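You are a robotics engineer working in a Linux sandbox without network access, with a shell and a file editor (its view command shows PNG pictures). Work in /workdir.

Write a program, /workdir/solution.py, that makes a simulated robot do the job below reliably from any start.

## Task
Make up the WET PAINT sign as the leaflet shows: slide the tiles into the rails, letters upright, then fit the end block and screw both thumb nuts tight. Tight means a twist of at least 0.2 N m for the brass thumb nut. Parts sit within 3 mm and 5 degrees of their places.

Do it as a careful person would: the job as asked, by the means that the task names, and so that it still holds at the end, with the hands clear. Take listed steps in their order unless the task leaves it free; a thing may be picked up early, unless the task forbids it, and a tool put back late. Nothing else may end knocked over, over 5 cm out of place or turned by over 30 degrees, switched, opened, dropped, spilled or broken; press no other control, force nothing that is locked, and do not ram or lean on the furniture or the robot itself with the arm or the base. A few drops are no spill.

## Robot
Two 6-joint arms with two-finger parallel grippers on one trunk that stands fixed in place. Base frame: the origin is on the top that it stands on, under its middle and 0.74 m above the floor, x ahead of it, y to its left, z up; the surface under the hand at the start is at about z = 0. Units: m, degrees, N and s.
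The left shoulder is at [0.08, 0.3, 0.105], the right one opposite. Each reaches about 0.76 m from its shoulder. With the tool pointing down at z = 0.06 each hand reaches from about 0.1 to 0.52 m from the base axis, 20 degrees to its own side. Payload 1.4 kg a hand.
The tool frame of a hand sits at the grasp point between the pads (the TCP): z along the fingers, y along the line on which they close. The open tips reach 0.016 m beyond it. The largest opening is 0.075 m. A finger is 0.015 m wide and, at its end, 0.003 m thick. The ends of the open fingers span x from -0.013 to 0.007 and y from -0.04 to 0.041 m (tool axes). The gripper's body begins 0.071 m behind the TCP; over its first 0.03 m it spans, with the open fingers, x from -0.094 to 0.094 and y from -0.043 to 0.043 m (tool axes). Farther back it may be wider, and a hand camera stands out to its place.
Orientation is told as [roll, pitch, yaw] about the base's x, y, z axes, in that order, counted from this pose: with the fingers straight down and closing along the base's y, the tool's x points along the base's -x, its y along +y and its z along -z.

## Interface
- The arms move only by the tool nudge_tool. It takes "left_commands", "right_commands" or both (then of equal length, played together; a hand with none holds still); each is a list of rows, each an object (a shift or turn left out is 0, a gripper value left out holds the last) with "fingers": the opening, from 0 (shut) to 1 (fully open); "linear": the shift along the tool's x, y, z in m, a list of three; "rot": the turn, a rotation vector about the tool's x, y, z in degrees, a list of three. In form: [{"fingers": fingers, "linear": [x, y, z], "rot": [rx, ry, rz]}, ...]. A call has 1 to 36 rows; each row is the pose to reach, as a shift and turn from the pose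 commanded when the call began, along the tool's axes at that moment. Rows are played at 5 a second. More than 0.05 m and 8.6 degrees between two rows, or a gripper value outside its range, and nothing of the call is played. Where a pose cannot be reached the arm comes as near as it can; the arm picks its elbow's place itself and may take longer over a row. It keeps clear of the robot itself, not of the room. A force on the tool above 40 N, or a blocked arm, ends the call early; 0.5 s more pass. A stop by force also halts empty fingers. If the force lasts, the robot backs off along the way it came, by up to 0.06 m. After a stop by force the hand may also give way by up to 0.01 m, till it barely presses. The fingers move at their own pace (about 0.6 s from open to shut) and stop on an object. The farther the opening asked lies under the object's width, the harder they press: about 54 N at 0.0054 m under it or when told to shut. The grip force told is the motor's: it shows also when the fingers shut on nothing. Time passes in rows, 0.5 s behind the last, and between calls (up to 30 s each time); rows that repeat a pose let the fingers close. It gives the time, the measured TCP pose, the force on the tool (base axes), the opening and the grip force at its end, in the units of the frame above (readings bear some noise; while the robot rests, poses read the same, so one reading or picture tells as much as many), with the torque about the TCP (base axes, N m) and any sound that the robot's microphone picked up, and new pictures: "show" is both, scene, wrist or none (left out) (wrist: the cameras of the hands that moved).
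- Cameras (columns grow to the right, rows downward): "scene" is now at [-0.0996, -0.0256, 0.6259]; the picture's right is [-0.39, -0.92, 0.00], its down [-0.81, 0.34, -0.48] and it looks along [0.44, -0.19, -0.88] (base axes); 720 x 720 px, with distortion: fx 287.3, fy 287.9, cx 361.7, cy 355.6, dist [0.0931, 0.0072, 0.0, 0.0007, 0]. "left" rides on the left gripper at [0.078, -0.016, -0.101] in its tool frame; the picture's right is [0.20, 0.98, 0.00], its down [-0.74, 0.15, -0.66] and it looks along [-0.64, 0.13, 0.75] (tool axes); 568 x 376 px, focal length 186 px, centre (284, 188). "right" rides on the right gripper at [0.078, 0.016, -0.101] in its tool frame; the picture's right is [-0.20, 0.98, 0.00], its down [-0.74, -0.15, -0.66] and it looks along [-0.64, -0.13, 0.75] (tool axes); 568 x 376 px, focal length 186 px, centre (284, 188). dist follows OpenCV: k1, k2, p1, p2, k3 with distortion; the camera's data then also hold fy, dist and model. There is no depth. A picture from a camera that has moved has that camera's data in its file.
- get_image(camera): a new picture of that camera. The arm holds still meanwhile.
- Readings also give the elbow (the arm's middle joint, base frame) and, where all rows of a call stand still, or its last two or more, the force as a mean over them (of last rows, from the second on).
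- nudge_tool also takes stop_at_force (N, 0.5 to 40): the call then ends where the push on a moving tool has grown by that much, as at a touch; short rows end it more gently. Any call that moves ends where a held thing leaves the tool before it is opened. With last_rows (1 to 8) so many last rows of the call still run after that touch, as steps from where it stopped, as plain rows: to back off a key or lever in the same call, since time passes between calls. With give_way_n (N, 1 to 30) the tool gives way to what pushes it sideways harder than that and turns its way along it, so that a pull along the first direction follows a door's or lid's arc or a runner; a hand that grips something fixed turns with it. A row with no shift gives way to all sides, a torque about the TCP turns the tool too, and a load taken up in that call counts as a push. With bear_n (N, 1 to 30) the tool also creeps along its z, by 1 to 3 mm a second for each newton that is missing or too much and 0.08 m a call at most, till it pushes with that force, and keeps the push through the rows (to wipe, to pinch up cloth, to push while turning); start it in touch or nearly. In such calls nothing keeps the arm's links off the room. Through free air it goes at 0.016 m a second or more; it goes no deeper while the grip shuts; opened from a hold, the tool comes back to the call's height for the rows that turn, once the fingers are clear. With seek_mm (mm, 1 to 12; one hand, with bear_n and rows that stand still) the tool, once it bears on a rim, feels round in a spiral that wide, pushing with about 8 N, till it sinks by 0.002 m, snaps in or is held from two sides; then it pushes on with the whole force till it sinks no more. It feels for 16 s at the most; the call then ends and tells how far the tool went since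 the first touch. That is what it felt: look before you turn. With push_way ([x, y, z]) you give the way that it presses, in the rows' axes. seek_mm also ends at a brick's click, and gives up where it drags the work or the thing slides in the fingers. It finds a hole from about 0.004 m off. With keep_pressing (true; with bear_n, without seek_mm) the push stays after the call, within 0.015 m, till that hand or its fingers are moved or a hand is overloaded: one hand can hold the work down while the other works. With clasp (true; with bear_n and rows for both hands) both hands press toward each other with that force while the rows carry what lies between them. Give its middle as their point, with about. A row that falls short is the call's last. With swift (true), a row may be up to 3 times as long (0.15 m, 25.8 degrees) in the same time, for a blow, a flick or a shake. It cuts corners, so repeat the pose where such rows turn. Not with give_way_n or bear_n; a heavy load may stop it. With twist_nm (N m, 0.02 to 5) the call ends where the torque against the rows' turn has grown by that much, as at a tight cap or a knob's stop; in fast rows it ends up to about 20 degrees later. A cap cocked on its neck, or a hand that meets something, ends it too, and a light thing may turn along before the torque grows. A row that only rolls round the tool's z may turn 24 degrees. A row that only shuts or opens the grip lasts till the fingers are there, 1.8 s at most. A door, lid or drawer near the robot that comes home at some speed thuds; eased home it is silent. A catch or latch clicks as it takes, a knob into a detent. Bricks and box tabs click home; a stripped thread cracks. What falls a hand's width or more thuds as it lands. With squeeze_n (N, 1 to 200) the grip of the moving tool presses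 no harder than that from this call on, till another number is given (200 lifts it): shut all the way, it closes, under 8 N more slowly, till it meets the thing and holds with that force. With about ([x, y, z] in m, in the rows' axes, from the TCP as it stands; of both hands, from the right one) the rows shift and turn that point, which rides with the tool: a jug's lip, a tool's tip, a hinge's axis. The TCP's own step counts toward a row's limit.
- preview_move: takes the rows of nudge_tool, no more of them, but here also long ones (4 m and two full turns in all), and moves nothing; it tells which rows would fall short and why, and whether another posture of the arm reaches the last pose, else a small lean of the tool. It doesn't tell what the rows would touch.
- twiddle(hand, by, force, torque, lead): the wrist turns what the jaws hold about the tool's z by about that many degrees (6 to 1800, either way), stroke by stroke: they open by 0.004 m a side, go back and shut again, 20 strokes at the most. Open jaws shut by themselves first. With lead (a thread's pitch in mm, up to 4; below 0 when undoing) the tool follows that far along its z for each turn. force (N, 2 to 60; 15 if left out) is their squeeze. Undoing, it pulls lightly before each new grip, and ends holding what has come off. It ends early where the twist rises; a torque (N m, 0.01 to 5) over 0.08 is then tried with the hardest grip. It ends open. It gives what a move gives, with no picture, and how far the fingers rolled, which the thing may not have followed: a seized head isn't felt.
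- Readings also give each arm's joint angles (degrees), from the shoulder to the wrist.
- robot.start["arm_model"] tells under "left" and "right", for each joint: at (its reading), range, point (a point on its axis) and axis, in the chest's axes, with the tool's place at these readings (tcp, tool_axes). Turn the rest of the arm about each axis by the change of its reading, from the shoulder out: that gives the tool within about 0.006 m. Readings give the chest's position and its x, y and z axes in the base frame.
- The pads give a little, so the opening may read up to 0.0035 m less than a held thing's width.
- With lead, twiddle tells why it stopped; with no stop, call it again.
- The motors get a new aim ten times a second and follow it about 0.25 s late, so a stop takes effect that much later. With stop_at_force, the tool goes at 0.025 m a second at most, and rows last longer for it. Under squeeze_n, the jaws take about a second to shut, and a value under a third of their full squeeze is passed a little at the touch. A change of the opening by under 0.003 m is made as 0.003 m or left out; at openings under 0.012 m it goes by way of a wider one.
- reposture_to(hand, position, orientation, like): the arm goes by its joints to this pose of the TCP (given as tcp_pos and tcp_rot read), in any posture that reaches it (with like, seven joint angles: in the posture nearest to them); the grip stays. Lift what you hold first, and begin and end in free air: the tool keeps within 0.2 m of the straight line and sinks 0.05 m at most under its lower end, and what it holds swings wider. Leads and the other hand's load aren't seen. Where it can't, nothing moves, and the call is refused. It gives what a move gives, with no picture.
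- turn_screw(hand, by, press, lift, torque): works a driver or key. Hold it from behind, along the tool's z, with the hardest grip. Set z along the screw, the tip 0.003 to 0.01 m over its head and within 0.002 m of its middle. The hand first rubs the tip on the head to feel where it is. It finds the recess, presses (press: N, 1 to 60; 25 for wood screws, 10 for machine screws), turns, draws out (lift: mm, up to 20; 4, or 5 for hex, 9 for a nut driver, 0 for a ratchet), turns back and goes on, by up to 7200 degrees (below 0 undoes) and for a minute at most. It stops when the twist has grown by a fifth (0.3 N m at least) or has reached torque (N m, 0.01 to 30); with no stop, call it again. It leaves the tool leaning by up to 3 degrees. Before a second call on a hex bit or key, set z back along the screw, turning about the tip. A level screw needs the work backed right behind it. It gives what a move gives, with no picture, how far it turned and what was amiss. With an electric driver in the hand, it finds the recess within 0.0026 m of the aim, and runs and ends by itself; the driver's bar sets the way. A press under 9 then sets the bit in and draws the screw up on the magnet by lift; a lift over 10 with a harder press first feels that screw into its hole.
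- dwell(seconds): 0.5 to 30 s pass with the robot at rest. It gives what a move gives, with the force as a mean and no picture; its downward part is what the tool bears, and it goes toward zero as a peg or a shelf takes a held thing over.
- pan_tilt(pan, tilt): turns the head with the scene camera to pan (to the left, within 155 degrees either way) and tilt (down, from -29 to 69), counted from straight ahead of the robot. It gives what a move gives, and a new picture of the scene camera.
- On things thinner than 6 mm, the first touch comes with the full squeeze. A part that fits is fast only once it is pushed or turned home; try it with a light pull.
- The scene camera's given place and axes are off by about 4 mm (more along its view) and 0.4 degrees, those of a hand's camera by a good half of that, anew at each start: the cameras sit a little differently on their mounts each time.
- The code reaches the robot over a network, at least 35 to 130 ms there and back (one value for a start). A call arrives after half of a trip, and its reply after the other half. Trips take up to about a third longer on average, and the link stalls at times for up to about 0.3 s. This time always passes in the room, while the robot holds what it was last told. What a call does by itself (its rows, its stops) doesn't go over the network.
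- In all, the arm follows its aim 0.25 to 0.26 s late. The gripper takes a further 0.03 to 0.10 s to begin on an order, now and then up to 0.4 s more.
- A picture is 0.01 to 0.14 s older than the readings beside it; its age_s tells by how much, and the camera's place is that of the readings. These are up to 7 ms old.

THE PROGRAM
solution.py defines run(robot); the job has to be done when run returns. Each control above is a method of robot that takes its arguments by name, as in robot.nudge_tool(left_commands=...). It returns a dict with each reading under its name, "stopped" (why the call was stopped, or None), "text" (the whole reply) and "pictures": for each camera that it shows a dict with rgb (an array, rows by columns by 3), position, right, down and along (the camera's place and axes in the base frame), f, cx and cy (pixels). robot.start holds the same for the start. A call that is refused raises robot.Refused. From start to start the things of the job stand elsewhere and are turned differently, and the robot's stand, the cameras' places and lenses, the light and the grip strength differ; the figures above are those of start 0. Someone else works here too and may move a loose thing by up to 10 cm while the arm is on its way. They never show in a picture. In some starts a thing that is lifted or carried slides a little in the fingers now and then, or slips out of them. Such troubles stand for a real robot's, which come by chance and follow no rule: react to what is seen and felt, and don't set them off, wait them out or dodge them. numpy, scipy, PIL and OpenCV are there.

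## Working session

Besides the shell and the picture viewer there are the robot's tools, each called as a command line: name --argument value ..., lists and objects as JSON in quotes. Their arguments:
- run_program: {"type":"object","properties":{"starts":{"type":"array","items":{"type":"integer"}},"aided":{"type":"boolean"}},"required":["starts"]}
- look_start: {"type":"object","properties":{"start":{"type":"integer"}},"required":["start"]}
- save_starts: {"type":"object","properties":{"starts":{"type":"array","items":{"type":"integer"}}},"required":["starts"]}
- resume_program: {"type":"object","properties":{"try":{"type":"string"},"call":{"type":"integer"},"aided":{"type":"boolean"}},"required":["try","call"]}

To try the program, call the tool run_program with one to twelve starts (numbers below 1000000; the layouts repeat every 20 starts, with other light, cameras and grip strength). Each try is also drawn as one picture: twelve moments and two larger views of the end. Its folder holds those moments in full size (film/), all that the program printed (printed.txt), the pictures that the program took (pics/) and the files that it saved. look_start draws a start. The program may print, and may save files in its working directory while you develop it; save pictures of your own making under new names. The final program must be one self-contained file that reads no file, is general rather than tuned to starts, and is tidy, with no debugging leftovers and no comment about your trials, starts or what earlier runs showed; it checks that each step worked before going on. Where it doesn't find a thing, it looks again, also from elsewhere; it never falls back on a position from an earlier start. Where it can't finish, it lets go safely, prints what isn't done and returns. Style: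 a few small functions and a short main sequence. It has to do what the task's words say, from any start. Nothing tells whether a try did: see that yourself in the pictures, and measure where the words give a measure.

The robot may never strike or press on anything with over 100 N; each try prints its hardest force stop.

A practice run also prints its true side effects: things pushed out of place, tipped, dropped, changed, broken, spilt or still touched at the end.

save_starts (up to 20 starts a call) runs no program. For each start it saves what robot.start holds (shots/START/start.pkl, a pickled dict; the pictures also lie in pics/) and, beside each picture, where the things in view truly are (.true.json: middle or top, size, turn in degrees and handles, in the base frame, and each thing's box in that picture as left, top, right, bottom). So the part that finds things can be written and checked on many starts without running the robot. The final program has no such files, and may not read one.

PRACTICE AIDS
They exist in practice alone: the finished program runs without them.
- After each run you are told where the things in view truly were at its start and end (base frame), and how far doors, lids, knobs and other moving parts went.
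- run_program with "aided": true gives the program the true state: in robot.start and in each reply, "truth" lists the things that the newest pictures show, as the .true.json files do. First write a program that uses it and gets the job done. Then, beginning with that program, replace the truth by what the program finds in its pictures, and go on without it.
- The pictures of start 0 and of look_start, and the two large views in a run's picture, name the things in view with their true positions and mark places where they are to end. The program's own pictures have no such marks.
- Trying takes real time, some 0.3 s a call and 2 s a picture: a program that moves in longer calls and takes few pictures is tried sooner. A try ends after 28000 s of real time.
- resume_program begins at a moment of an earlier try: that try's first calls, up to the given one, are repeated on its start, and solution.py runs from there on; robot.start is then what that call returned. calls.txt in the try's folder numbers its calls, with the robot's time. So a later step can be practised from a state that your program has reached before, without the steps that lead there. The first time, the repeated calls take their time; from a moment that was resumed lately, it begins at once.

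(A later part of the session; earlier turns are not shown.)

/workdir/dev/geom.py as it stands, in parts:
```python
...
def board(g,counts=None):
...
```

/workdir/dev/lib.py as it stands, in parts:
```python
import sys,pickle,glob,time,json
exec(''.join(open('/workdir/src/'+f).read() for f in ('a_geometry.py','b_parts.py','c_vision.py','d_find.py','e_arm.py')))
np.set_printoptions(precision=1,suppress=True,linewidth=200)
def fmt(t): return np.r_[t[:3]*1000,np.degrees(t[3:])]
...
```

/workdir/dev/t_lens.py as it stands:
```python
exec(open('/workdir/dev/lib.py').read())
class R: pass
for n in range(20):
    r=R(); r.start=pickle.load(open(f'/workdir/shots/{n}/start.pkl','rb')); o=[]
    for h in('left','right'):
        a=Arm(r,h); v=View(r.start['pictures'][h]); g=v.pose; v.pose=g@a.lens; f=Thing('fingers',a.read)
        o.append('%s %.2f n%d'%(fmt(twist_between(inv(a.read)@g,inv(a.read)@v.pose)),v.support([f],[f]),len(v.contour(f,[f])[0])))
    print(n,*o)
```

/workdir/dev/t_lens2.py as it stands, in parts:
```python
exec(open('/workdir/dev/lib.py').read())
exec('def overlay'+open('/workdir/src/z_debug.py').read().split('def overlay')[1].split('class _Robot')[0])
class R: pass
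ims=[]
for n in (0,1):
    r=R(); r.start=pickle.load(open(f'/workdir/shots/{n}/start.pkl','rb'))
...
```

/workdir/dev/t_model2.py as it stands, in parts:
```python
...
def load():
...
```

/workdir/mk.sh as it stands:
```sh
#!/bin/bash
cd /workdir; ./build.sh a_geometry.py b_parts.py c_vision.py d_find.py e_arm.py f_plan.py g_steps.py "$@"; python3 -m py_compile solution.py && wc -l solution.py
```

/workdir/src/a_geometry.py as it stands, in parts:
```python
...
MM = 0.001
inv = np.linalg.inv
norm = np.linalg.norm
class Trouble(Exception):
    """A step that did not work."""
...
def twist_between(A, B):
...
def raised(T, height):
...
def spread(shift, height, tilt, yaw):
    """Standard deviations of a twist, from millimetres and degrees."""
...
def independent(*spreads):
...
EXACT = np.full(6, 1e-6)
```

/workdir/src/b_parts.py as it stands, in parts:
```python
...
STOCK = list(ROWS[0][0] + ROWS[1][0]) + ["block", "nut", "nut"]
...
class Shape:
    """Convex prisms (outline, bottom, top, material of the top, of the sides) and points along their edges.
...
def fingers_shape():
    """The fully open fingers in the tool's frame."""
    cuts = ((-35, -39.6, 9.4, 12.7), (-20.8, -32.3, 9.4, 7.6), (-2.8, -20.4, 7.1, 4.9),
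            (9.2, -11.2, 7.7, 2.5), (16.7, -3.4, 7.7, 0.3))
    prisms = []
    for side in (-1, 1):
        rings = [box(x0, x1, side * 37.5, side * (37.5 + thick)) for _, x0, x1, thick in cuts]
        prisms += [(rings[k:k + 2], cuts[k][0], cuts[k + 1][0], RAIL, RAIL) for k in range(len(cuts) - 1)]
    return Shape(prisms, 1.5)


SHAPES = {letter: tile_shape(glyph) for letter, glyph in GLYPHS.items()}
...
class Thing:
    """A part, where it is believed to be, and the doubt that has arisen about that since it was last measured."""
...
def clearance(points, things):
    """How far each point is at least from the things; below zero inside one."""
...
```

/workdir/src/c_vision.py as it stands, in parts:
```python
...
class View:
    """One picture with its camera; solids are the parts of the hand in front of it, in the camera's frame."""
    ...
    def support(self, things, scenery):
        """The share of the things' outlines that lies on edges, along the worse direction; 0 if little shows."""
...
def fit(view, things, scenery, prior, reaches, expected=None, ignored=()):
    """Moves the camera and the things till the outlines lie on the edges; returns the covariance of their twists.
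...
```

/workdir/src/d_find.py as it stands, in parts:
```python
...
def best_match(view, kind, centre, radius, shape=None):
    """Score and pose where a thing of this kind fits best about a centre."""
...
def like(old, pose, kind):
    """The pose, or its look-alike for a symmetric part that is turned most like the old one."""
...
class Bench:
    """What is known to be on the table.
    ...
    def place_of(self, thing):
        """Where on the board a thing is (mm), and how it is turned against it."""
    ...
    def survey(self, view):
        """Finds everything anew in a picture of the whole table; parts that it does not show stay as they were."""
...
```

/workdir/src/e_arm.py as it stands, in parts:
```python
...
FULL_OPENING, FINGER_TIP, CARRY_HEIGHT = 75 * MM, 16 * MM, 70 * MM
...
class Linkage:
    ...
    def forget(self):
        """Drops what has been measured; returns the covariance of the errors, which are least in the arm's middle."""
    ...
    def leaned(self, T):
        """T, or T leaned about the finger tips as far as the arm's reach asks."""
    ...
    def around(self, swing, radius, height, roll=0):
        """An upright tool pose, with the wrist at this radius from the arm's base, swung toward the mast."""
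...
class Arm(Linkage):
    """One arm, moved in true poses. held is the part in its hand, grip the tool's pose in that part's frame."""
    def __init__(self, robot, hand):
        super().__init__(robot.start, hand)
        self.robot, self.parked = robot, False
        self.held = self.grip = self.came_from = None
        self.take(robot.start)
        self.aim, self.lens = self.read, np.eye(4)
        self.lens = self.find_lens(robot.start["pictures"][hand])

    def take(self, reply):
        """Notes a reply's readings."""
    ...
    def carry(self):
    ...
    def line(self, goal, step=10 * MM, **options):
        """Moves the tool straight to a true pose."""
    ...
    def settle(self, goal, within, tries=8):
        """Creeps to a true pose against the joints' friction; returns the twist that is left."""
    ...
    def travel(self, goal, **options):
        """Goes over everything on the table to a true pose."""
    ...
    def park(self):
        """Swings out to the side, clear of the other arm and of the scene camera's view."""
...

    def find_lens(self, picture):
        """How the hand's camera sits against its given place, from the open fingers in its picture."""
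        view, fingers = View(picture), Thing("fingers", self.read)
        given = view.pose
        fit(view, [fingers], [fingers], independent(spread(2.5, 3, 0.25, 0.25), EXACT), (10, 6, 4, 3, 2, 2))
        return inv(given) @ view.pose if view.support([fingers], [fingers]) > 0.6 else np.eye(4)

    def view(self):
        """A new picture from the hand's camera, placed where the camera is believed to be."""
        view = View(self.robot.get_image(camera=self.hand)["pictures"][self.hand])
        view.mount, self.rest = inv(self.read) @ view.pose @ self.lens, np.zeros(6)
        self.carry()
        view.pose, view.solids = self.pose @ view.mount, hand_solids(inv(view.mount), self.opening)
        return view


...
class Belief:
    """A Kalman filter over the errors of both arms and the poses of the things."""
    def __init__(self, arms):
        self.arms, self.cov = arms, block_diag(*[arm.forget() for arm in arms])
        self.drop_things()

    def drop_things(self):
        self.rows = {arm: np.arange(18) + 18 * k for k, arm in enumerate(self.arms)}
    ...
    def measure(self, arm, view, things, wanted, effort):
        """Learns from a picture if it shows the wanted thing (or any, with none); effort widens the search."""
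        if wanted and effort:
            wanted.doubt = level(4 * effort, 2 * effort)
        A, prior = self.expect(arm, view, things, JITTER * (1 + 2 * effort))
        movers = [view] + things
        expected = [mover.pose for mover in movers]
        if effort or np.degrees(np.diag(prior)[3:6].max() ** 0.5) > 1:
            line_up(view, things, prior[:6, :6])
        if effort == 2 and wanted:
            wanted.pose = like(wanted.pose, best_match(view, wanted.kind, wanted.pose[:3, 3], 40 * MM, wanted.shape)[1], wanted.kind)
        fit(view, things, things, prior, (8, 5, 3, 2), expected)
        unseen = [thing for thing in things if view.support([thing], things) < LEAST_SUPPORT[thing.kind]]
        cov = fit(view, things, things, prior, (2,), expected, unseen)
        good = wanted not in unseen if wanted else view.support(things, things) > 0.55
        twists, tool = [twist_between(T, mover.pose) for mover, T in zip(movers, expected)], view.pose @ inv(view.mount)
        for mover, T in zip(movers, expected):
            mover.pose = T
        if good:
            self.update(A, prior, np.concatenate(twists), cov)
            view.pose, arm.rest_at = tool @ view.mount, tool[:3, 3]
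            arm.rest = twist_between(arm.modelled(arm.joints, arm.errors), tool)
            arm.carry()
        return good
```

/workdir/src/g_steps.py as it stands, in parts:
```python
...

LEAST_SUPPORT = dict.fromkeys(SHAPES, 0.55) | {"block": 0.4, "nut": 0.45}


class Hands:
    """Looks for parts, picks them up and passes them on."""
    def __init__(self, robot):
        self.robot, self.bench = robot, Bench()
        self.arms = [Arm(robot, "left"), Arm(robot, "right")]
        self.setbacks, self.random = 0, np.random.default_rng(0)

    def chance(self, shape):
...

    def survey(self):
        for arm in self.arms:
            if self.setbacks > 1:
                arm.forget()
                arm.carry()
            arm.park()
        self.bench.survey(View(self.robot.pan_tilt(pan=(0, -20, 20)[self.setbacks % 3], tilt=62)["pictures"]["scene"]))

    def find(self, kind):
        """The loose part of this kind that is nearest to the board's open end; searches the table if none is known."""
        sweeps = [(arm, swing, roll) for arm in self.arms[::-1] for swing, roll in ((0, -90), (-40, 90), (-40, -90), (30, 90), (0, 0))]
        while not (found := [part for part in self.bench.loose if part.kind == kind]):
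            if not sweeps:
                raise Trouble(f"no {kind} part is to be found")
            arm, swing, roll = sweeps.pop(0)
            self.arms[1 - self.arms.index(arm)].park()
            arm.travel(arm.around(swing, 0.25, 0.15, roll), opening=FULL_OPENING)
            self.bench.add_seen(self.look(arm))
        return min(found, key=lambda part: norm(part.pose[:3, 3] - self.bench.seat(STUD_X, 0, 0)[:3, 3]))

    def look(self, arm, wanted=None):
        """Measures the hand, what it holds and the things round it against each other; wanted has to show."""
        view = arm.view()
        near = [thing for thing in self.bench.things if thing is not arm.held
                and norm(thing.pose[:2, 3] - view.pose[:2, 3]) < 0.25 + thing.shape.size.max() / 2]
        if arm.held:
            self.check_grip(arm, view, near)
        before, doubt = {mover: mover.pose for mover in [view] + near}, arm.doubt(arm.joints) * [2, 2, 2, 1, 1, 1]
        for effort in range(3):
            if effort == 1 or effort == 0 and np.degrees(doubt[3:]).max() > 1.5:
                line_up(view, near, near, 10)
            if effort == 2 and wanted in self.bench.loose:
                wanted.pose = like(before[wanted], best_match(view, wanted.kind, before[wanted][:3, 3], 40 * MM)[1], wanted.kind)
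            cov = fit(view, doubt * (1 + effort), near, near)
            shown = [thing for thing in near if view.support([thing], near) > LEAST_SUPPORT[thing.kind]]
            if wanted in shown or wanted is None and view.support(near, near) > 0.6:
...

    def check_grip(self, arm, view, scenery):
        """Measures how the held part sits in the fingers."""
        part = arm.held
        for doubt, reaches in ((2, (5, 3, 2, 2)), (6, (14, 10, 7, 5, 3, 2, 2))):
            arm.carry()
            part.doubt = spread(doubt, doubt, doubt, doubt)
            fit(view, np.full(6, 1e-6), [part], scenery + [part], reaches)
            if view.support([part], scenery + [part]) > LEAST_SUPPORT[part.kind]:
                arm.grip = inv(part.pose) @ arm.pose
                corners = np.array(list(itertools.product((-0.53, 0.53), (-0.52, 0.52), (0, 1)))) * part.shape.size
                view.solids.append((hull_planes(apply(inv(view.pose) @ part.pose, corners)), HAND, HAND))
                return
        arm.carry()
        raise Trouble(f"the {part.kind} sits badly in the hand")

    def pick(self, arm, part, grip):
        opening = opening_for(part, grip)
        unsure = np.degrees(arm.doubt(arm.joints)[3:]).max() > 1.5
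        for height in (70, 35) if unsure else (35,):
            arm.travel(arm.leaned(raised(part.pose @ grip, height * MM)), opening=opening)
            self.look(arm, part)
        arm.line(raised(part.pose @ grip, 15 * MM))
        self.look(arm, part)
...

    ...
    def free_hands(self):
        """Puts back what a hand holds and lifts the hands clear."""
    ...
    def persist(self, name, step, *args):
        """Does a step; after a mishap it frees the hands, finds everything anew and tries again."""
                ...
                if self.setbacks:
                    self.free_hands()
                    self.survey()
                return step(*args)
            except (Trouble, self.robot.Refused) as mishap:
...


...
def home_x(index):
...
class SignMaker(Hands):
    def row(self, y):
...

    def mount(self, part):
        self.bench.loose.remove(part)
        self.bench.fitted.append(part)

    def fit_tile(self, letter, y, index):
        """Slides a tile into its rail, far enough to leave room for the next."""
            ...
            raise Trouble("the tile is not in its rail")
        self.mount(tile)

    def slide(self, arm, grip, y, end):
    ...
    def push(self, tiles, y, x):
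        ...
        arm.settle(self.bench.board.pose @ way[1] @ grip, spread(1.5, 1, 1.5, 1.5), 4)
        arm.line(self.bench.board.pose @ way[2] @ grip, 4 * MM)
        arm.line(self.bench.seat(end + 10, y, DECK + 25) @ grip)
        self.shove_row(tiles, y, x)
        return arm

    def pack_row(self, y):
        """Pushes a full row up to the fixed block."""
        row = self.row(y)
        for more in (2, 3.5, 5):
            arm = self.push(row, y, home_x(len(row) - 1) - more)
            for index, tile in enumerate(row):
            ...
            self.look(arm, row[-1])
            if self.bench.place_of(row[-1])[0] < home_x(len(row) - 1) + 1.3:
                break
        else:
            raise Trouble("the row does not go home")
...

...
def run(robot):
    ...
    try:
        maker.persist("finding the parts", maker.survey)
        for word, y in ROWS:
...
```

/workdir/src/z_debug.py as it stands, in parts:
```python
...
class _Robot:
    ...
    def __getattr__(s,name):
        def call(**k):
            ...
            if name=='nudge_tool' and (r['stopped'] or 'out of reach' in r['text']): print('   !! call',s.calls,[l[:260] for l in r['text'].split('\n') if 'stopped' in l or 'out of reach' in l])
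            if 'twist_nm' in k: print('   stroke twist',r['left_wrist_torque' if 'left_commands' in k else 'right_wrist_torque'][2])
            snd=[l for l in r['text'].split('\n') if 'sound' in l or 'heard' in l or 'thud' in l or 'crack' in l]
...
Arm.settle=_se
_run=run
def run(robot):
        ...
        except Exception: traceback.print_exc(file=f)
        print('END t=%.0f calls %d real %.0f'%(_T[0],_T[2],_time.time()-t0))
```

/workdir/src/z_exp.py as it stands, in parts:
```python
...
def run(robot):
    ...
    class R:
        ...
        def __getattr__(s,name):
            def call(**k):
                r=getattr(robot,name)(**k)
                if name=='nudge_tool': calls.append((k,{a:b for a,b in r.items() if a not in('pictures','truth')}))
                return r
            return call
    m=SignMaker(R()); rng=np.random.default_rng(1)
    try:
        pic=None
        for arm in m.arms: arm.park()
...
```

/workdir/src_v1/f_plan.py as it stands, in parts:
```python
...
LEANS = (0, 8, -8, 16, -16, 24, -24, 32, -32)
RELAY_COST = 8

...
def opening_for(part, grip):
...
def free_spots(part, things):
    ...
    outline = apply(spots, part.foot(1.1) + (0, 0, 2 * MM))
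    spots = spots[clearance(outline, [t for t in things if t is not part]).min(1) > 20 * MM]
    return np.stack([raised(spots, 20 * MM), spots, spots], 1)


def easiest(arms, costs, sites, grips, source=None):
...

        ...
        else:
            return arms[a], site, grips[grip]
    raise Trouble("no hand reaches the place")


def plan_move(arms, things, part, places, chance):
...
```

View /workdir/tmp/v.png

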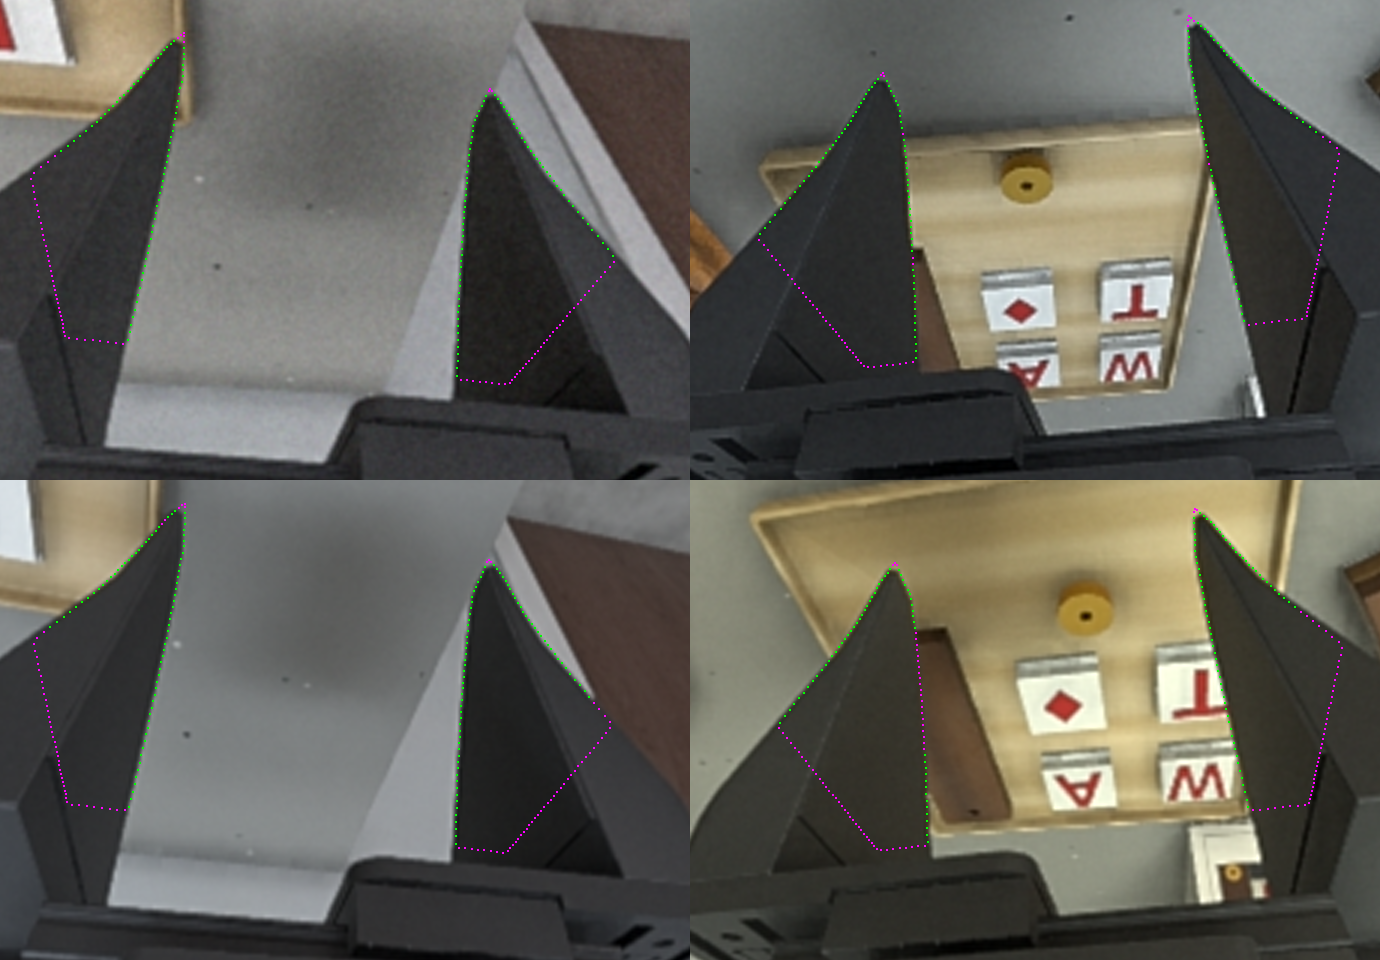

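```bash
cd /workdir && python3 - <<'E'
def sub(f,a,b,n=1):
    s=open('src/'+f).read(); assert s.count(a)>=1,(f,a); open('src/'+f,'w').write(s.replace(a,b) if n==0 else s.replace(a,b,n))
sub('b_parts.py','''    return Shape(prisms, 1.5)
''','''    shape = Shape(prisms, 1.5)
    lengthwise = abs(shape.tangents[:, 2]) > 0.3
    shape.points, shape.tangents = shape.points[lengthwise], shape.tangents[lengthwise]
    return shape
''')
E
python3 dev/t_lens.py
cat > dev/t_ekf.py <<'E'
exec(open('/workdir/dev/lib.py').read())
import copy
fresh='fresh' in sys.argv
for d in sorted(glob.glob('/workdir/runs/017*')):
    E=pickle.load(open(d+'/exp.pkl','rb')); _,cams=pickle.load(open(d+'/cams.pkl','rb')); truth={c['read'].tobytes():c for c in cams}
    class R:
        start=dict(E['start'],pictures={'left':None,'right':None})
        def get_image(s,camera): return dict(pictures={camera:s.p})
    r=R(); Arm.find_lens=lambda s,p:np.eye(4)
    arms={h:Arm(r,h) for h in('left','right')}; bench=Bench(); bench.survey(View(E['scene']['pictures']['scene'])); B=Belief(list(arms.values())); P0={t:(t.pose,t.doubt) for t in bench.things}
    print(d); t0=time.time()
    for e in E['log']:
        a=arms[e['hand']]; r.p=dict(e['pic']); r.p['rgb']=cv2.imdecode(r.p['rgb'],1)
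        if fresh:
            B=Belief(list(arms.values()))
            for t in P0: t.pose,t.doubt=P0[t]
        a.take(e['reply']); v=a.view(); p0=a.pose
        near=[t for t in bench.things if norm(t.pose[:2,3]-v.pose[:2,3])<.25+t.shape.size.max()/2]
        for eff in range(3):
            ok=B.measure(a,v,near,None,eff)
            if ok: break
        c=truth.get(e['read'].tobytes()); err=fmt(twist_between(c['true'],a.pose)) if c else None
        if fresh:
            if not ok or c and (abs(err)>[8,8,5,1.5,1.5,1.5]).any() or eff: print(e['hand'][0],ok,eff,'%.2f'%v.support(near,near),fmt(twist_between(p0,a.pose)),err, '%.2f'%c['sup'] if c else None)
        else: print(e['hand'][0],ok,eff,'%.2f'%v.support(near,near),fmt(twist_between(p0,a.pose)),'rest',fmt(a.rest),'err',err)
    print(time.time()-t0,[np.r_[np.degrees(a.errors[:6]),fmt(a.errors[6:12]),fmt(a.errors[12:])] for a in arms.values()])
    if not fresh: break
E
python3 dev/t_ekf.py
```

```text
0 [ 3.5  2.   2.2  0.2  0.1 -0.2] 0.96 n152 [-1.3 -0.6 -1.7 -0.2  0.   0.2] 0.95 n152
1 [-1.9  1.6  0.1  0.2 -0.  -0.1] 0.93 n152 [ 2.5 -3.5 -2.8 -0.1  0.   0.2] 0.80 n152
2 [-0.8  1.6  0.5  0.2  0.  -0.2] 0.92 n152 [-2.7  0.1 -0.4 -0.3  0.   0.2] 0.83 n152
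3 [-2.2 -0.9 -1.   0.3 -0.  -0.1] 0.96 n152 [-2.1 -3.7 -3.7 -0.2 -0.   0.2] 0.90 n152
4 [ 2.2  2.4 -0.5  0.2  0.1 -0.2] 0.98 n152 [-2.1  2.9 -1.4 -0.3 -0.1  0.1] 0.86 n152
5 [-1.4  0.5 -2.9  0.2 -0.  -0.2] 0.97 n151 [-0.5 -3.1 -2.9 -0.2 -0.   0.2] 0.80 n152
6 [ 4.   2.3 -1.6  0.2  0.1 -0.2] 0.98 n152 [-1.6  0.9 -2.6 -0.1  0.   0.1] 0.66 n152
7 [ 2.9  2.  -0.5  0.2  0.1 -0.2] 0.96 n152 [0. 0. 0. 0. 0. 0.] 0.15 n152
8 [-1.5  3.9  1.2  0.2  0.  -0.2] 0.97 n152 [-3.2  0.9  1.5 -0.3  0.   0.2] 0.90 n152
9 [ 5.6 -0.3 -1.6  0.3  0.1 -0.2] 0.92 n151 [-1.1 -0.5 -0.9 -0.2  0.   0.1] 0.89 n152
10 [ 2.5  0.3  1.2  0.3  0.1 -0.2] 0.95 n152 [-0.3 -0.9  2.6 -0.2  0.2  0.2] 0.91 n152
11 [ 1.9 -4.2 -3.6  0.4  0.  -0.1] 0.92 n151 [-2.1  0.7  2.1 -0.2  0.   0.1] 0.92 n152
12 [ 2.6 -0.3 -1.9  0.3  0.  -0.2] 0.94 n152 [-0.3  1.9 -2.5 -0.2  0.1  0.1] 0.80 n151
13 [ 3.2  5.4 -1.5  0.2  0.1 -0.3] 0.96 n152 [-1.1 -0.3 -2.4 -0.2 -0.1  0.1] 0.88 n152
14 [ 2.   1.4 -0.7  0.2  0.1 -0.2] 0.97 n152 [-2.6 -1.1 -0.7 -0.2 -0.   0.2] 0.88 n152
15 [ 1.2 -3.7  2.1  0.4  0.  -0.1] 0.97 n151 [-0.5  2.3  2.3 -0.3  0.1  0.2] 0.91 n152
16 [-1.5  3.9  1.5  0.2  0.  -0.2] 0.93 n152 [-1.9 -1.6 -2.  -0.2 -0.   0.2] 0.93 n152
17 [-3.3 -1.2  3.7  0.3 -0.  -0.1] 0.91 n152 [ 1.9  1.9 -0.7 -0.2  0.1  0.1] 0.90 n151
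18 [-3.3  2.9  7.5  0.2  0.1 -0.2] 0.91 n152 [ 0.3  1.1  1.2 -0.3  0.   0.1] 0.91 n152
19 [-4.5  1.   1.7  0.2 -0.  -0.1] 0.95 n152 [-1.1 -1.5 -1.1 -0.2  0.   0.2] 0.94 n152
/workdir/runs/017_start42
l True 0 0.80 [ 2.5  5.4 -5.9  1.9  2.1  0.8] rest [-0.1 -0.1 -0.2 -0.   0.  -0. ] err [ 0.9 -1.3  0.1  0.1  0.  -0.1]
l True 0 0.90 [-2.1  3.8 -1.9 -0.4 -0.1  0.3] rest [-0.2  0.3 -0.2  0.  -0.   0.1] err [ 1.2 -0.1  0.4  0.  -0.1 -0.1]
l True 0 0.84 [ 0.8  1.  -0.3  0.4  0.1 -0.1] rest [ 0.2  0.4 -0.1  0.2  0.1  0. ] err [ 1.  -0.6  0.   0.   0.  -0.2]
l True 0 0.74 [ 0.4 -1.6  0.6 -0.5 -0.1 -0.1] rest [ 0.2 -0.6 -0.1 -0.1 -0.  -0.1] err [ 1.1 -0.1  0.6 -0.1 -0.1 -0.3]
l True 0 0.70 [0.2 0.2 0.2 0.1 0.1 0. ] rest [0.1 0.1 0.1 0.1 0.  0. ] err [ 0.6 -0.2  0.7 -0.   0.2 -0.3]
l True 0 0.83 [-1.4  0.2  0.1 -0.2  0.2 -0.2] rest [-0.8  0.1  0.2 -0.1  0.1 -0.1] err [ 1.8  0.9  0.9  0.2  0.1 -0.3]
l True 0 0.91 [ 0.2  0.2 -1.6  0.3  0.3  0. ] rest [ 0.   0.3 -1.   0.2  0.2  0. ] err [-0.3 -1.   0.   0.  -0.1 -0. ]
l True 0 0.80 [-0.8 -0.2  0.8 -0.1  0.1 -0.1] rest [-0.6 -0.2  0.5 -0.1  0.1 -0.1] err [ 1.   0.5  0.3  0.1  0.  -0.2]
l True 0 0.77 [ 1.8  0.3 -0.3 -0.1 -0.5  0.1] rest [ 1.2  0.3 -0.2 -0.  -0.3  0.1] err [ 0.4 -1.   0.2  0.1  0.  -0.2]
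l True 0 0.68 [ 0.2 -0.2  0.8  0.  -0.1 -0.1] rest [ 0.1 -0.2  0.5  0.  -0.1 -0.1] err [ 0.9 -0.9  0.4  0.1 -0.1 -0.4]
l False 2 0.33 [0. 0. 0. 0. 0. 0.] rest [0. 0. 0. 0. 0. 0.] err None
l True 0 0.78 [-0.2 -0.6  0.2  0.1  0.1 -0.1] rest [-0.2 -0.5  0.2  0.1  0.1 -0.1] err [ 1.1 -0.1  0.5  0.   0.1 -0.3]
l True 0 0.89 [ 0.3  1.8 -1.4  0.2 -0.   0. ] rest [ 0.3  1.3 -0.8  0.1 -0.   0. ] err [-0.1 -0.7  0.1 -0.1  0.2 -0.2]
l True 0 0.81 [-0.4 -0.6 -0.2 -0.2  0.1 -0.1] rest [-0.3 -0.5 -0.1 -0.2  0.1 -0.1] err [ 1.1  0.5  0.8  0.3 -0.  -0.2]
l True 0 0.83 [ 0.2  0.6 -0.3  0.3  0.   0.1] rest [ 0.1  0.5 -0.2  0.2  0.   0.1] err [ 0.  -1.1  0.3  0.1 -0.1 -0.3]
l True 0 0.68 [ 0.  -0.3  0.2 -0.1 -0.2 -0.1] rest [ 0.1 -0.3  0.1 -0.1 -0.1 -0.1] err [ 1.5 -0.2 -0.   0.3  0.1 -0.3]
l True 0 0.83 [ 0.   0.7 -0.2  0.   0.1  0.1] rest [ 0.   0.6 -0.1  0.   0.1  0.1] err [-0.6 -1.4  0.1  0.1 -0.1 -0.1]
l True 0 0.69 [ 0.2 -1.1  0.  -0.4 -0.4 -0.2] rest [ 0.1 -0.8  0.1 -0.3 -0.3 -0.2] err [ 1.6  0.6  1.  -0.1  0.3 -0.4]
l True 0 0.81 [-1.2 -0.6 -0.5  0.1  0.3 -0.1] rest [-0.9 -0.5 -0.3  0.   0.2 -0.1] err [-0.1 -1.   0.1  0.  -0.  -0.1]
l True 0 0.67 [ 0.7 -0.4 -0.4 -0.2 -0.1 -0.2] rest [ 0.6 -0.4 -0.3 -0.1 -0.1 -0.2] err [ 1.4 -0.2  1.   0.5  0.1 -0.2]
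l True 0 0.96 [ 0.2  0.4 -0.1  0.1 -0.1  0.1] rest [ 0.2  0.4 -0.1  0.1 -0.1  0.1] err [-0.1 -1.   0.3  0.   0.1 -0.2]
l True 0 0.91 [-0.5  0.5  0.3  0.1  0.   0.1] rest [-0.4  0.5  0.2  0.   0.   0.1] err [ 0.6  1.   1.1 -0.2  0.  -0.3]
l True 0 0.84 [0.1 0.2 0.1 0.1 0.  0. ] rest [0.1 0.2 0.1 0.1 0.  0. ] err [ 0.3 -1.2  0.3  0.  -0.  -0.3]
l True 0 0.82 [-0.5 -0.6 -0.5 -0.1  0.2 -0. ] rest [-0.5 -0.5 -0.4 -0.1  0.2 -0. ] err [ 1.3  0.3  0.8  0.3 -0.1 -0.1]
l True 0 0.91 [-0.3  0.2 -0.1  0.1  0.   0. ] rest [-0.3  0.1 -0.1  0.1  0.  -0. ] err [-0.2 -1.   0.2  0.   0.  -0.2]
l True 0 0.87 [-0.2 -0.  -0.2 -0.1  0.  -0.1] rest [-0.1 -0.  -0.1 -0.1  0.  -0.1] err [ 0.5  0.1  1.6  0.5 -0.2  0.1]
r False 2 0.24 [0. 0. 0. 0. 0. 0.] rest [0. 0. 0. 0. 0. 0.] err None
r True 0 0.92 [-7.2 -1.6  6.3 -1.4  0.1  3.2] rest [-0.6  0.1  0.2 -0.  -0.   0. ] err [ 0.7 -0.5  1.4  0.1  0.3 -0.3]
r True 0 0.61 [  2.6 -12.7   7.4  -0.9  -0.4  -0. ] rest [ 0.3 -1.6  0.1 -0.1 -0.1 -0. ] err [ 0.5 -2.1  4.1 -0.4  0.3  0.1]
r True 0 0.57 [ 5.2  8.8 -1.9  0.5 -0.4  0.2] rest [ 0.7  1.8 -0.4  0.1 -0.   0. ] err None
r True 0 0.88 [ 0.8  4.8  2.   0.1 -0.3 -0.1] rest [ 0.4  1.8  0.4  0.  -0.1 -0. ] err [ 1.9  0.4  1.5 -0.   0.4 -0.1]
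r True 0 0.72 [ 5.   5.3 -4.2  0.2 -0.1  0. ] rest [ 0.9  1.4 -1.4  0.2 -0.1  0. ] err [ 0.  -1.1  0.1 -0.  -0.  -0. ]
r True 0 0.88 [ 0.7  1.2 -0.9  0.1 -0.4  0.1] rest [ 0.3  0.6 -0.5  0.1 -0.2  0. ] err [2.6 1.  0.1 0.1 0.2 0.2]
r True 0 0.87 [-1.8 -1.8 -1.4 -0.1  0.3 -0. ] rest [-0.8 -1.  -0.9 -0.1  0.1  0. ] err [ 0.5 -1.3  0.6  0.   0.2 -0.2]
r True 0 0.95 [-0.2  1.5  0.8  0.4 -0.3 -0.1] rest [-0.2  0.8  0.4  0.2 -0.2 -0.1] err [ 2.3  2.   0.5 -0.   0.3 -0.2]
r True 0 0.95 [-0.1 -1.4 -1.1 -0.1  0.2 -0.2] rest [-0.1 -1.  -0.6 -0.1  0.1 -0.2] err [-0.1 -1.4  0.2 -0.1 -0.2 -0. ]
r True 0 0.90 [-1.2 -0.1 -0.6 -0.2  0.2 -0.2] rest [-0.8 -0.2 -0.4 -0.2  0.1 -0.2] err [ 1.   0.5  0.7 -0.1 -0.  -0.2]
r True 0 0.78 [ 2.2  0.6 -0.2  0.2 -0.1  0. ] rest [ 0.9  0.3 -0.   0.1 -0.   0. ] err [ 0.4 -2.3 -0.5  0.1  0.3  0. ]
r True 0 0.85 [-1.1  0.5 -0.1 -0.   0.1 -0. ] rest [-0.8  0.4 -0.1 -0.   0.  -0. ] err [ 1.1  0.5  0.8 -0.   0.3 -0.3]
r True 0 0.89 [-0.  -0.6  0.  -0.1  0.  -0.1] rest [-0.1 -0.5  0.  -0.1 -0.  -0.1] err [ 0.1 -1.3  0.4 -0.   0.  -0.1]
r True 0 0.96 [-0.9 -1.5 -0.4 -0.2  0.1 -0.2] rest [-0.7 -1.3 -0.4 -0.2  0.1 -0.2] err [ 1.4 -0.2  0.7 -0.1  0.3 -0.3]
r True 0 0.90 [ 0.   0.5 -0.6  0.  -0.2 -0.1] rest [ 0.   0.3 -0.4  0.  -0.1 -0.1] err [-0.  -1.3  0.9  0.1  0.2 -0.1]
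r True 0 0.85 [-0.7 -1.7  0.2 -0.   0.1 -0. ] rest [-0.5 -1.3  0.2 -0.   0.1  0. ] err [ 2.3  1.3  0.2 -0.1  0.1 -0. ]
r True 0 0.92 [ 0.3  0.4 -0.8  0.   0.1  0.1] rest [ 0.2  0.3 -0.6  0.   0.1  0.1] err [ 0.2 -1.2  0.2 -0.1 -0.  -0. ]
r True 0 0.92 [-0.4  0.2 -0.2 -0.   0.   0.2] rest [-0.3  0.2 -0.2 -0.   0.   0.1] err [ 1.6  0.8  0.3  0.   0.1 -0.2]
r True 0 0.92 [-0.7  0.4 -0.4 -0.   0.   0. ] rest [-0.6  0.3 -0.4 -0.   0.   0. ] err [ 0.2 -1.4  0.2 -0.  -0.  -0.1]
r True 0 0.89 [ 1.5 -0.2  0.4 -0.  -0.2 -0.1] rest [ 1.3 -0.2  0.3 -0.  -0.2 -0.1] err [ 1.1  0.7  0.7 -0.1  0.1 -0.1]
r True 0 0.91 [-0.1 -0.8 -0.2 -0.2  0.  -0.1] rest [-0.1 -0.7 -0.2 -0.2  0.  -0.1] err [ 0.1 -1.6  0.2  0.2  0.   0. ]
r True 0 0.93 [-0.9 -1.1 -0.1 -0.   0.  -0.2] rest [-0.7 -0.9 -0.  -0.   0.  -0.1] err [ 0.6  0.8  2.  -0.   0.4 -0.3]
r True 0 0.91 [ 0.6  0.3  0.3 -0.   0.1  0.1] rest [ 0.5  0.3  0.3 -0.   0.1  0.1] err [ 0.2 -0.9  0.6  0.  -0.1 -0.2]
r True 0 0.91 [-0.3  0.1  0.5  0.3  0.1  0. ] rest [-0.3  0.1  0.4  0.2  0.1  0. ] err [ 1.7  1.5  0.3 -0.1  0.1 -0.1]
r True 0 0.70 [-0.1  2.   0.1 -0.  -0.1 -0.1] rest [ 0.   1.2  0.2 -0.  -0.  -0.1] err [ 2.   2.3  0.5 -0.  -0.  -0.1]
33.0950083732605 [array([-0.4,  1.1,  0.5,  1.9, -1.3,  0.6, 12.4,  3.8, -2.4,  0.3, -1.3,  0.1, -0.5, -1.7, -0.3, -0.1, -0. ,  0.2]), array([ 0.1,  0.9,  0.4, -0.7,  0.8, -3. ,  0.5,  4.4,  5.8,  0. , -0.7,  0. ,  6.2, -0.9, -3.5,  0.3,  0.1, -0.2])]
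```

```bash
cd /workdir && sed -i 's/for n in (0,1):/for n in (6,7):/' dev/t_lens2.py && python3 dev/t_lens2.py && python3 dev/t_ekf.py fresh
```

```text
[ 4.   2.3 -1.6  0.2  0.1 -0.2] [5.  6.1 8.4]
[-1.6  0.9 -2.6 -0.1  0.   0.1] [0.4 5.8 8.2]
[ 2.9  2.  -0.5  0.2  0.1 -0.2] [4.8 5.5 7.9]
[ 2.5  0.8 -0.1 -0.1  0.   0.1] [0.  3.1 7.3]
/workdir/runs/017_start42
r True 1 0.55 [ 5.3 -0.5  4.  -0.9 -1.6  2.9] None None
r True 0 0.85 [ 1.3 -2.4  5.4 -1.3 -1.6  0.9] [ 2.2  4.8 -0.1  0.   0.  -2.1] 0.83
r True 0 0.91 [ 4.9  1.   6.7 -0.5 -1.3  1.1] [ 0.8  4.7 -0.   0.   0.  -2.3] 0.91
42.185235261917114 [array([0., 0., 0., 0., 0., 0., 0., 0., 0., 0., 0., 0., 0., 0., 0., 0., 0., 0.]), array([ 0.1, -0.2,  0.1,  0.4,  1.6, -2.5,  3.3,  7.2,  0.6,  0.5,  0. ,  0. ,  0.3, -0.2,  0. , -0. ,  0. , -0.2])]
/workdir/runs/017_start43
l True 0 0.95 [ 6.9  7.1 -6.9  2.9  2.7  1. ] [-3.3 -2.5  0.  -0.   0.  -1.5] 0.95
l True 0 0.93 [ 4.6  8.8 -4.6  3.   2.7  0.8] [-0.9 -0.1  0.  -0.  -0.  -1.5] 0.98
l True 0 0.89 [ 6.8  9.7 -7.7  3.1  2.2  0.9] [-3.  -2.9  0.  -0.   0.  -1.6] 0.89
l True 0 0.95 [11.3 16.6 -5.3  4.4  0.6  0.9] [ 0.3  2.7  0.  -0.   0.  -1.6] 0.93
r True 0 0.94 [-18.4  28.1  -1.2   5.4  -4.    1.6] [ 1.8  2.4  0.1 -0.1  0.1 -1.6] 0.91
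r True 0 0.75 [-8.  18.3  2.3  2.7 -5.8  1.2] [-0.7 -2.1  0.3 -0.1 -0.1 -1.7] 0.76
38.376810789108276 [array([0., 0., 0., 0., 0., 0., 0., 0., 0., 0., 0., 0., 0., 0., 0., 0., 0., 0.]), array([  0.2,  -0.6,  -0.5,  -5.4,   1.4,  -2.2, -25.2,   0.7,  -0.7,  -0.4,  -0.4,   0.1,   0.1,   0.1,  -0.1,   0.2,  -0. ,  -0.2])]
/workdir/runs/017_start49
l True 0 0.97 [  1.3 -16.2  -2.9  -3.    2.    0.3] [-2.6 -8.2  0.2  0.1  0.1  0. ] 0.98
38.253629207611084 [array([0., 0., 0., 0., 0., 0., 0., 0., 0., 0., 0., 0., 0., 0., 0., 0., 0., 0.]), array([ 0.2, -0.6,  0. ,  0.1,  0.3, -0.4,  1.4, -1.2, -6.2, -0.1, -0.5,  0. , -0.1,  0.1, -0. , -0.1,  0. , -0. ])]
```

View /workdir/tmp/v.png

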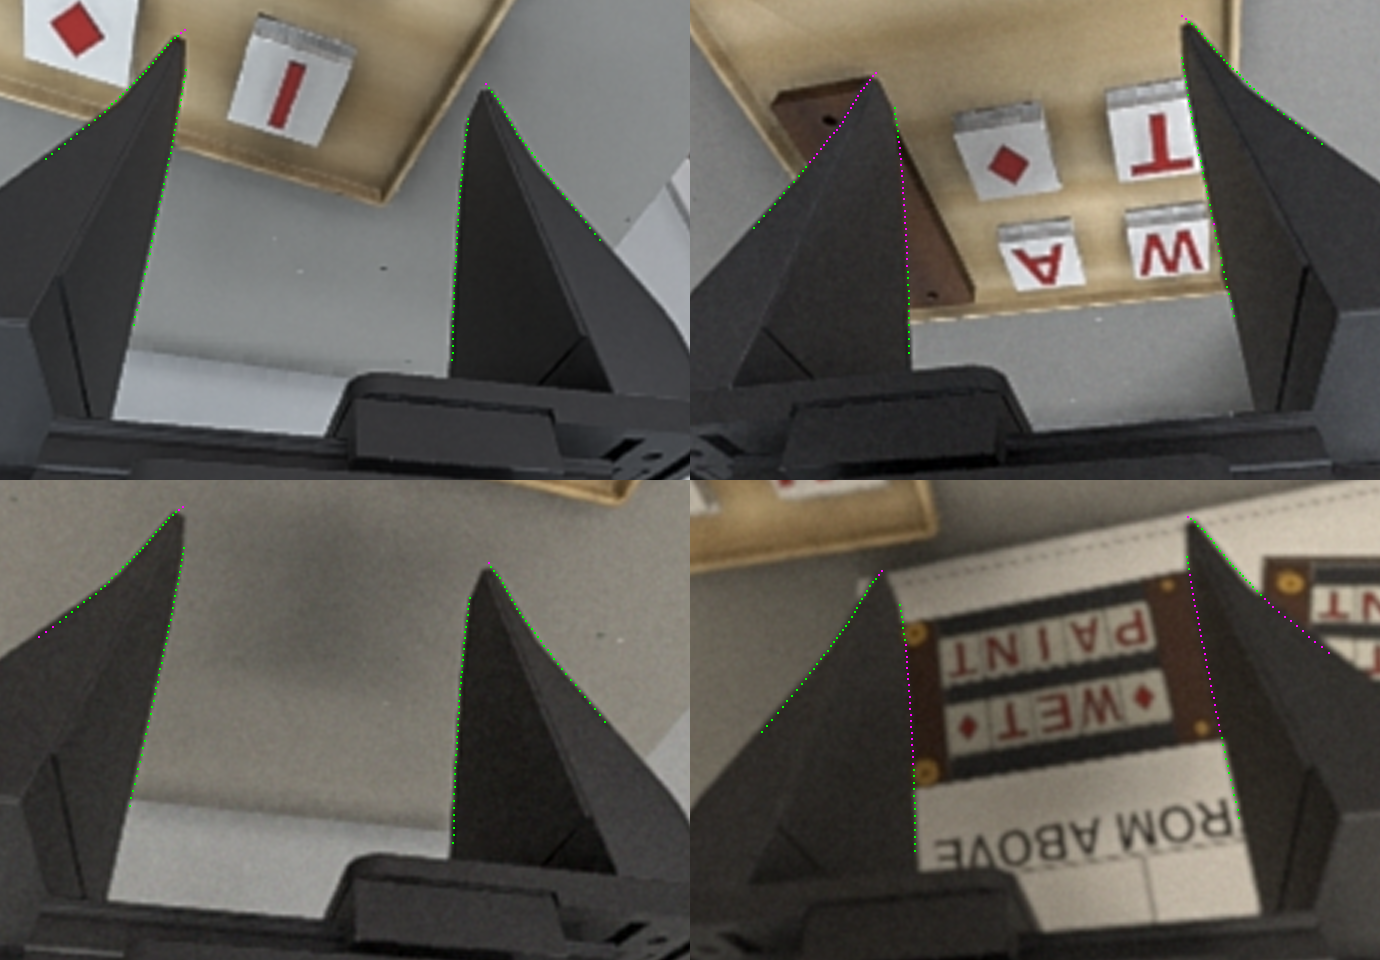

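```bash
cd /workdir && python3 - <<'E'
def sub(f,a,b,n=1):
    s=open('src/'+f).read(); assert s.count(a)>=1,(f,a); open('src/'+f,'w').write(s.replace(a,b) if n==0 else s.replace(a,b,n))
def cut(f,a,b,new):
    s=open('src/'+f).read(); i=s.index(a); j=s.index(b,i); open('src/'+f,'w').write(s[:i]+new+s[j:])
sub('e_arm.py','''        self.aim, self.lens = self.read, np.eye(4)
        self.lens = self.find_lens(robot.start["pictures"][hand])
''','''        self.aim, self.lens, self.lens_support = self.read, np.eye(4), 0
''')
cut('e_arm.py','    def find_lens','        view.mount, self.rest','''    def find_lens(self, view):
        """Measures from the open fingers how the camera sits against its given place; the clearest picture counts."""
        given, fingers = view.pose, [Thing("fingers", self.read)]
        fit(view, fingers, fingers, independent(spread(2.5, 3, 0.25, 0.25), EXACT), (10, 6, 4, 3, 2, 2))
        if (support := view.support(fingers, fingers)) > self.lens_support:
            self.lens, self.lens_support = inv(given) @ view.pose, support
        view.pose = given

    def view(self):
        """A new picture from the hand's camera, placed where the camera is believed to be."""
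        view = View(self.robot.get_image(camera=self.hand)["pictures"][self.hand])
        if self.opening > FULL_OPENING - 0.3 * MM:
            self.find_lens(view)
''')
sub('e_arm.py','''        if effort == 2 and wanted:
            wanted.pose = like(wanted.pose, best_match(view, wanted.kind, wanted.pose[:3, 3], 40 * MM, wanted.shape)[1], wanted.kind)
''','''        if effort == 2 and wanted and wanted.kind in STOCK:
            score, pose = best_match(view, wanted.kind, wanted.pose[:3, 3], 35 * MM)
            wanted.pose = like(wanted.pose, pose, wanted.kind) if score > 0.55 else wanted.pose
''')
sub('e_arm.py','''        self.arms, self.cov = arms, block_diag(*[arm.forget() for arm in arms])
''','''        self.arms, self.cov = arms, block_diag(*[arm.forget() for arm in arms])
        for arm in arms:
            arm.carry()
''')
sub('f_plan.py','''    spots = spots[clearance(outline, [t for t in things if t is not part]).min(1) > 20 * MM]
''','''    clear = clearance(outline, [t for t in things if t is not part]).min(1) > 20 * MM
    spots = spots[clear & (outline[..., 0].min(1) > ROBOT_FRONT)]
''')
sub('f_plan.py','RELAY_COST = 8','RELAY_COST, ROBOT_FRONT = 8, 0.115')
sub('f_plan.py','''            return arms[a], site, grips[grip]
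''','''            return arms[a], site, grips[grip]
        costs[a] += 0.3
        costs[a, site] += 0.3
''')
sub('g_steps.py','''LEAST_SUPPORT = dict.fromkeys(SHAPES, 0.55) | {"block": 0.4, "nut": 0.45}


''','')
sub('g_steps.py','''        self.setbacks, self.random = 0, np.random.default_rng(0)
''','''        self.belief, self.setbacks, self.random = Belief(self.arms), 0, np.random.default_rng(0)
''')
cut('g_steps.py','    def survey','    def find','''    def survey(self):
        for arm in self.arms:
            arm.park()
        reply = self.robot.pan_tilt(pan=(0, -20, 20)[self.setbacks % 3], tilt=62)
        self.bench.survey(View(reply["pictures"]["scene"]))
        self.belief.drop_things()

    def calibrate(self):
        """Finds everything, and learns the errors of both arms afresh from a few views of the board."""
        self.belief = Belief(self.arms)
        self.survey()
        for arm in self.arms:
            x, y = self.bench.board.pose[:2, 3] - arm.base
            swing = min(arm.inward * np.degrees(np.arctan2(y, x)), 45) - 3 * self.setbacks
            for less, radius, height, roll in ((0, 0.25, 0.11, 0), (5, 0.36, 0.09, -45), (40, 0.28, 0.1, 70)):
                arm.travel(arm.around(swing - less, radius, height, arm.inward * roll), opening=FULL_OPENING)
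                self.look(arm, None if less else self.bench.board)
            arm.park()

''')
cut('g_steps.py','        before, doubt = {mover','    def check_grip','''        if not any(self.belief.measure(arm, view, near, wanted, effort) for effort in range(3)) and wanted:
            if wanted in self.bench.loose:
                self.bench.loose.remove(wanted)
            raise Trouble(f"the {wanted.kind} is not where it was")
        return view

''')
sub('g_steps.py','''        near = [thing for thing in self.bench.things if thing is not arm.held
                and norm(thing.pose[:2, 3] - view.pose[:2, 3]) < 0.25 + thing.shape.size.max() / 2]
''','''        near = [thing for thing in self.bench.things if thing is wanted or thing is not arm.held
                and norm(thing.pose[:2, 3] - view.pose[:2, 3]) < 0.25 + thing.shape.size.max() / 2]
''')
sub('g_steps.py','''            part.doubt = spread(doubt, doubt, doubt, doubt)
            fit(view, np.full(6, 1e-6), [part], scenery + [part], reaches)
''','''            fit(view, [part], scenery + [part], independent(EXACT, spread(doubt, doubt, doubt, doubt)), reaches)
''')
cut('g_steps.py','        opening = opening_for(part, grip)\n','        arm.line(raised(part.pose @ grip, 15','''        opening, planned = opening_for(part, grip), part.pose
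        arm.travel(arm.leaned(raised(part.pose @ grip, 35 * MM)), opening=opening)
        self.look(arm, part)
        if (abs(twist_between(planned, part.pose)) > spread(20, 20, 20, 20)).any():
            raise Trouble(f"the {part.kind} has been moved")
''')
sub('g_steps.py','''                    self.free_hands()
                    self.survey()
''','''                    self.free_hands()
                    self.calibrate() if self.setbacks == 4 else self.survey()
''')
sub('g_steps.py','''        arm.line(self.bench.board.pose @ way[2] @ grip, 4 * MM)
''','''        arm.line(self.bench.board.pose @ way[2] @ grip, 4 * MM)
        arm.settle(self.bench.board.pose @ way[2] @ grip, spread(1.2, 2, 3, 3), 2)
''')
sub('g_steps.py','''        row = self.row(y)
        for more in (2, 3.5, 5):
''','''        row, more = self.row(y), 1.5
        for _ in range(3):
''')
sub('g_steps.py','''            if self.bench.place_of(row[-1])[0] < home_x(len(row) - 1) + 1.3:
                break
''','''            short = self.bench.place_of(row[-1])[0] - home_x(len(row) - 1)
            if short < 1.3:
                break
            more += min(short, 2.5)
''')
sub('g_steps.py','maker.persist("finding the parts", maker.survey)','maker.persist("finding the parts", maker.calibrate)')
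sub('g_steps.py','''    def mount(self, part):
        self.bench.loose.remove(part)
        self.bench.fitted.append(part)

''','')
sub('g_steps.py','''        self.mount(tile)
''','''        self.bench.loose.remove(tile)
        self.bench.fitted.append(tile)
''')
sub('z_debug.py','''            if 'twist_nm' in k:''','''            if name=='nudge_tool':
                odd=[l[:200] for l in r['text'].split('\\n') if not re.match(r'(time|left.|right.|chest|head pan|$)',l) and 'stopped' not in l and 'out of reach' not in l]
                if odd: print('   !! odd',s.calls,odd)
                _CALLS.append((s.calls,k,r['text']))
            if 'twist_nm' in k:''')
sub('z_debug.py','_OUT=[]','_CALLS=[]')
sub('z_debug.py',"        print('END t=","        pickle.dump(_CALLS,open('calls.pkl','wb'))\n        print('END t=")
sub('z_debug.py','''_run=run''','''_cal=Hands.calibrate
def _c(self):
    _cal(self)
    for a in self.arms: print(' cal',a.hand,np.degrees(a.errors[:6]),fmt(a.errors[6:12]),'lens',fmt(twist_between(np.eye(4),a.lens)),'%.2f'%a.lens_support)
Hands.calibrate=_c
_ms=Belief.measure
def _m(self,arm,view,things,wanted,effort):
    if effort: print('   effort',effort)
    return _ms(self,arm,view,things,wanted,effort)
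Belief.measure=_m
_run=run''')
E
./mk.sh z_debug.py
```

```text
1451 solution.py
```

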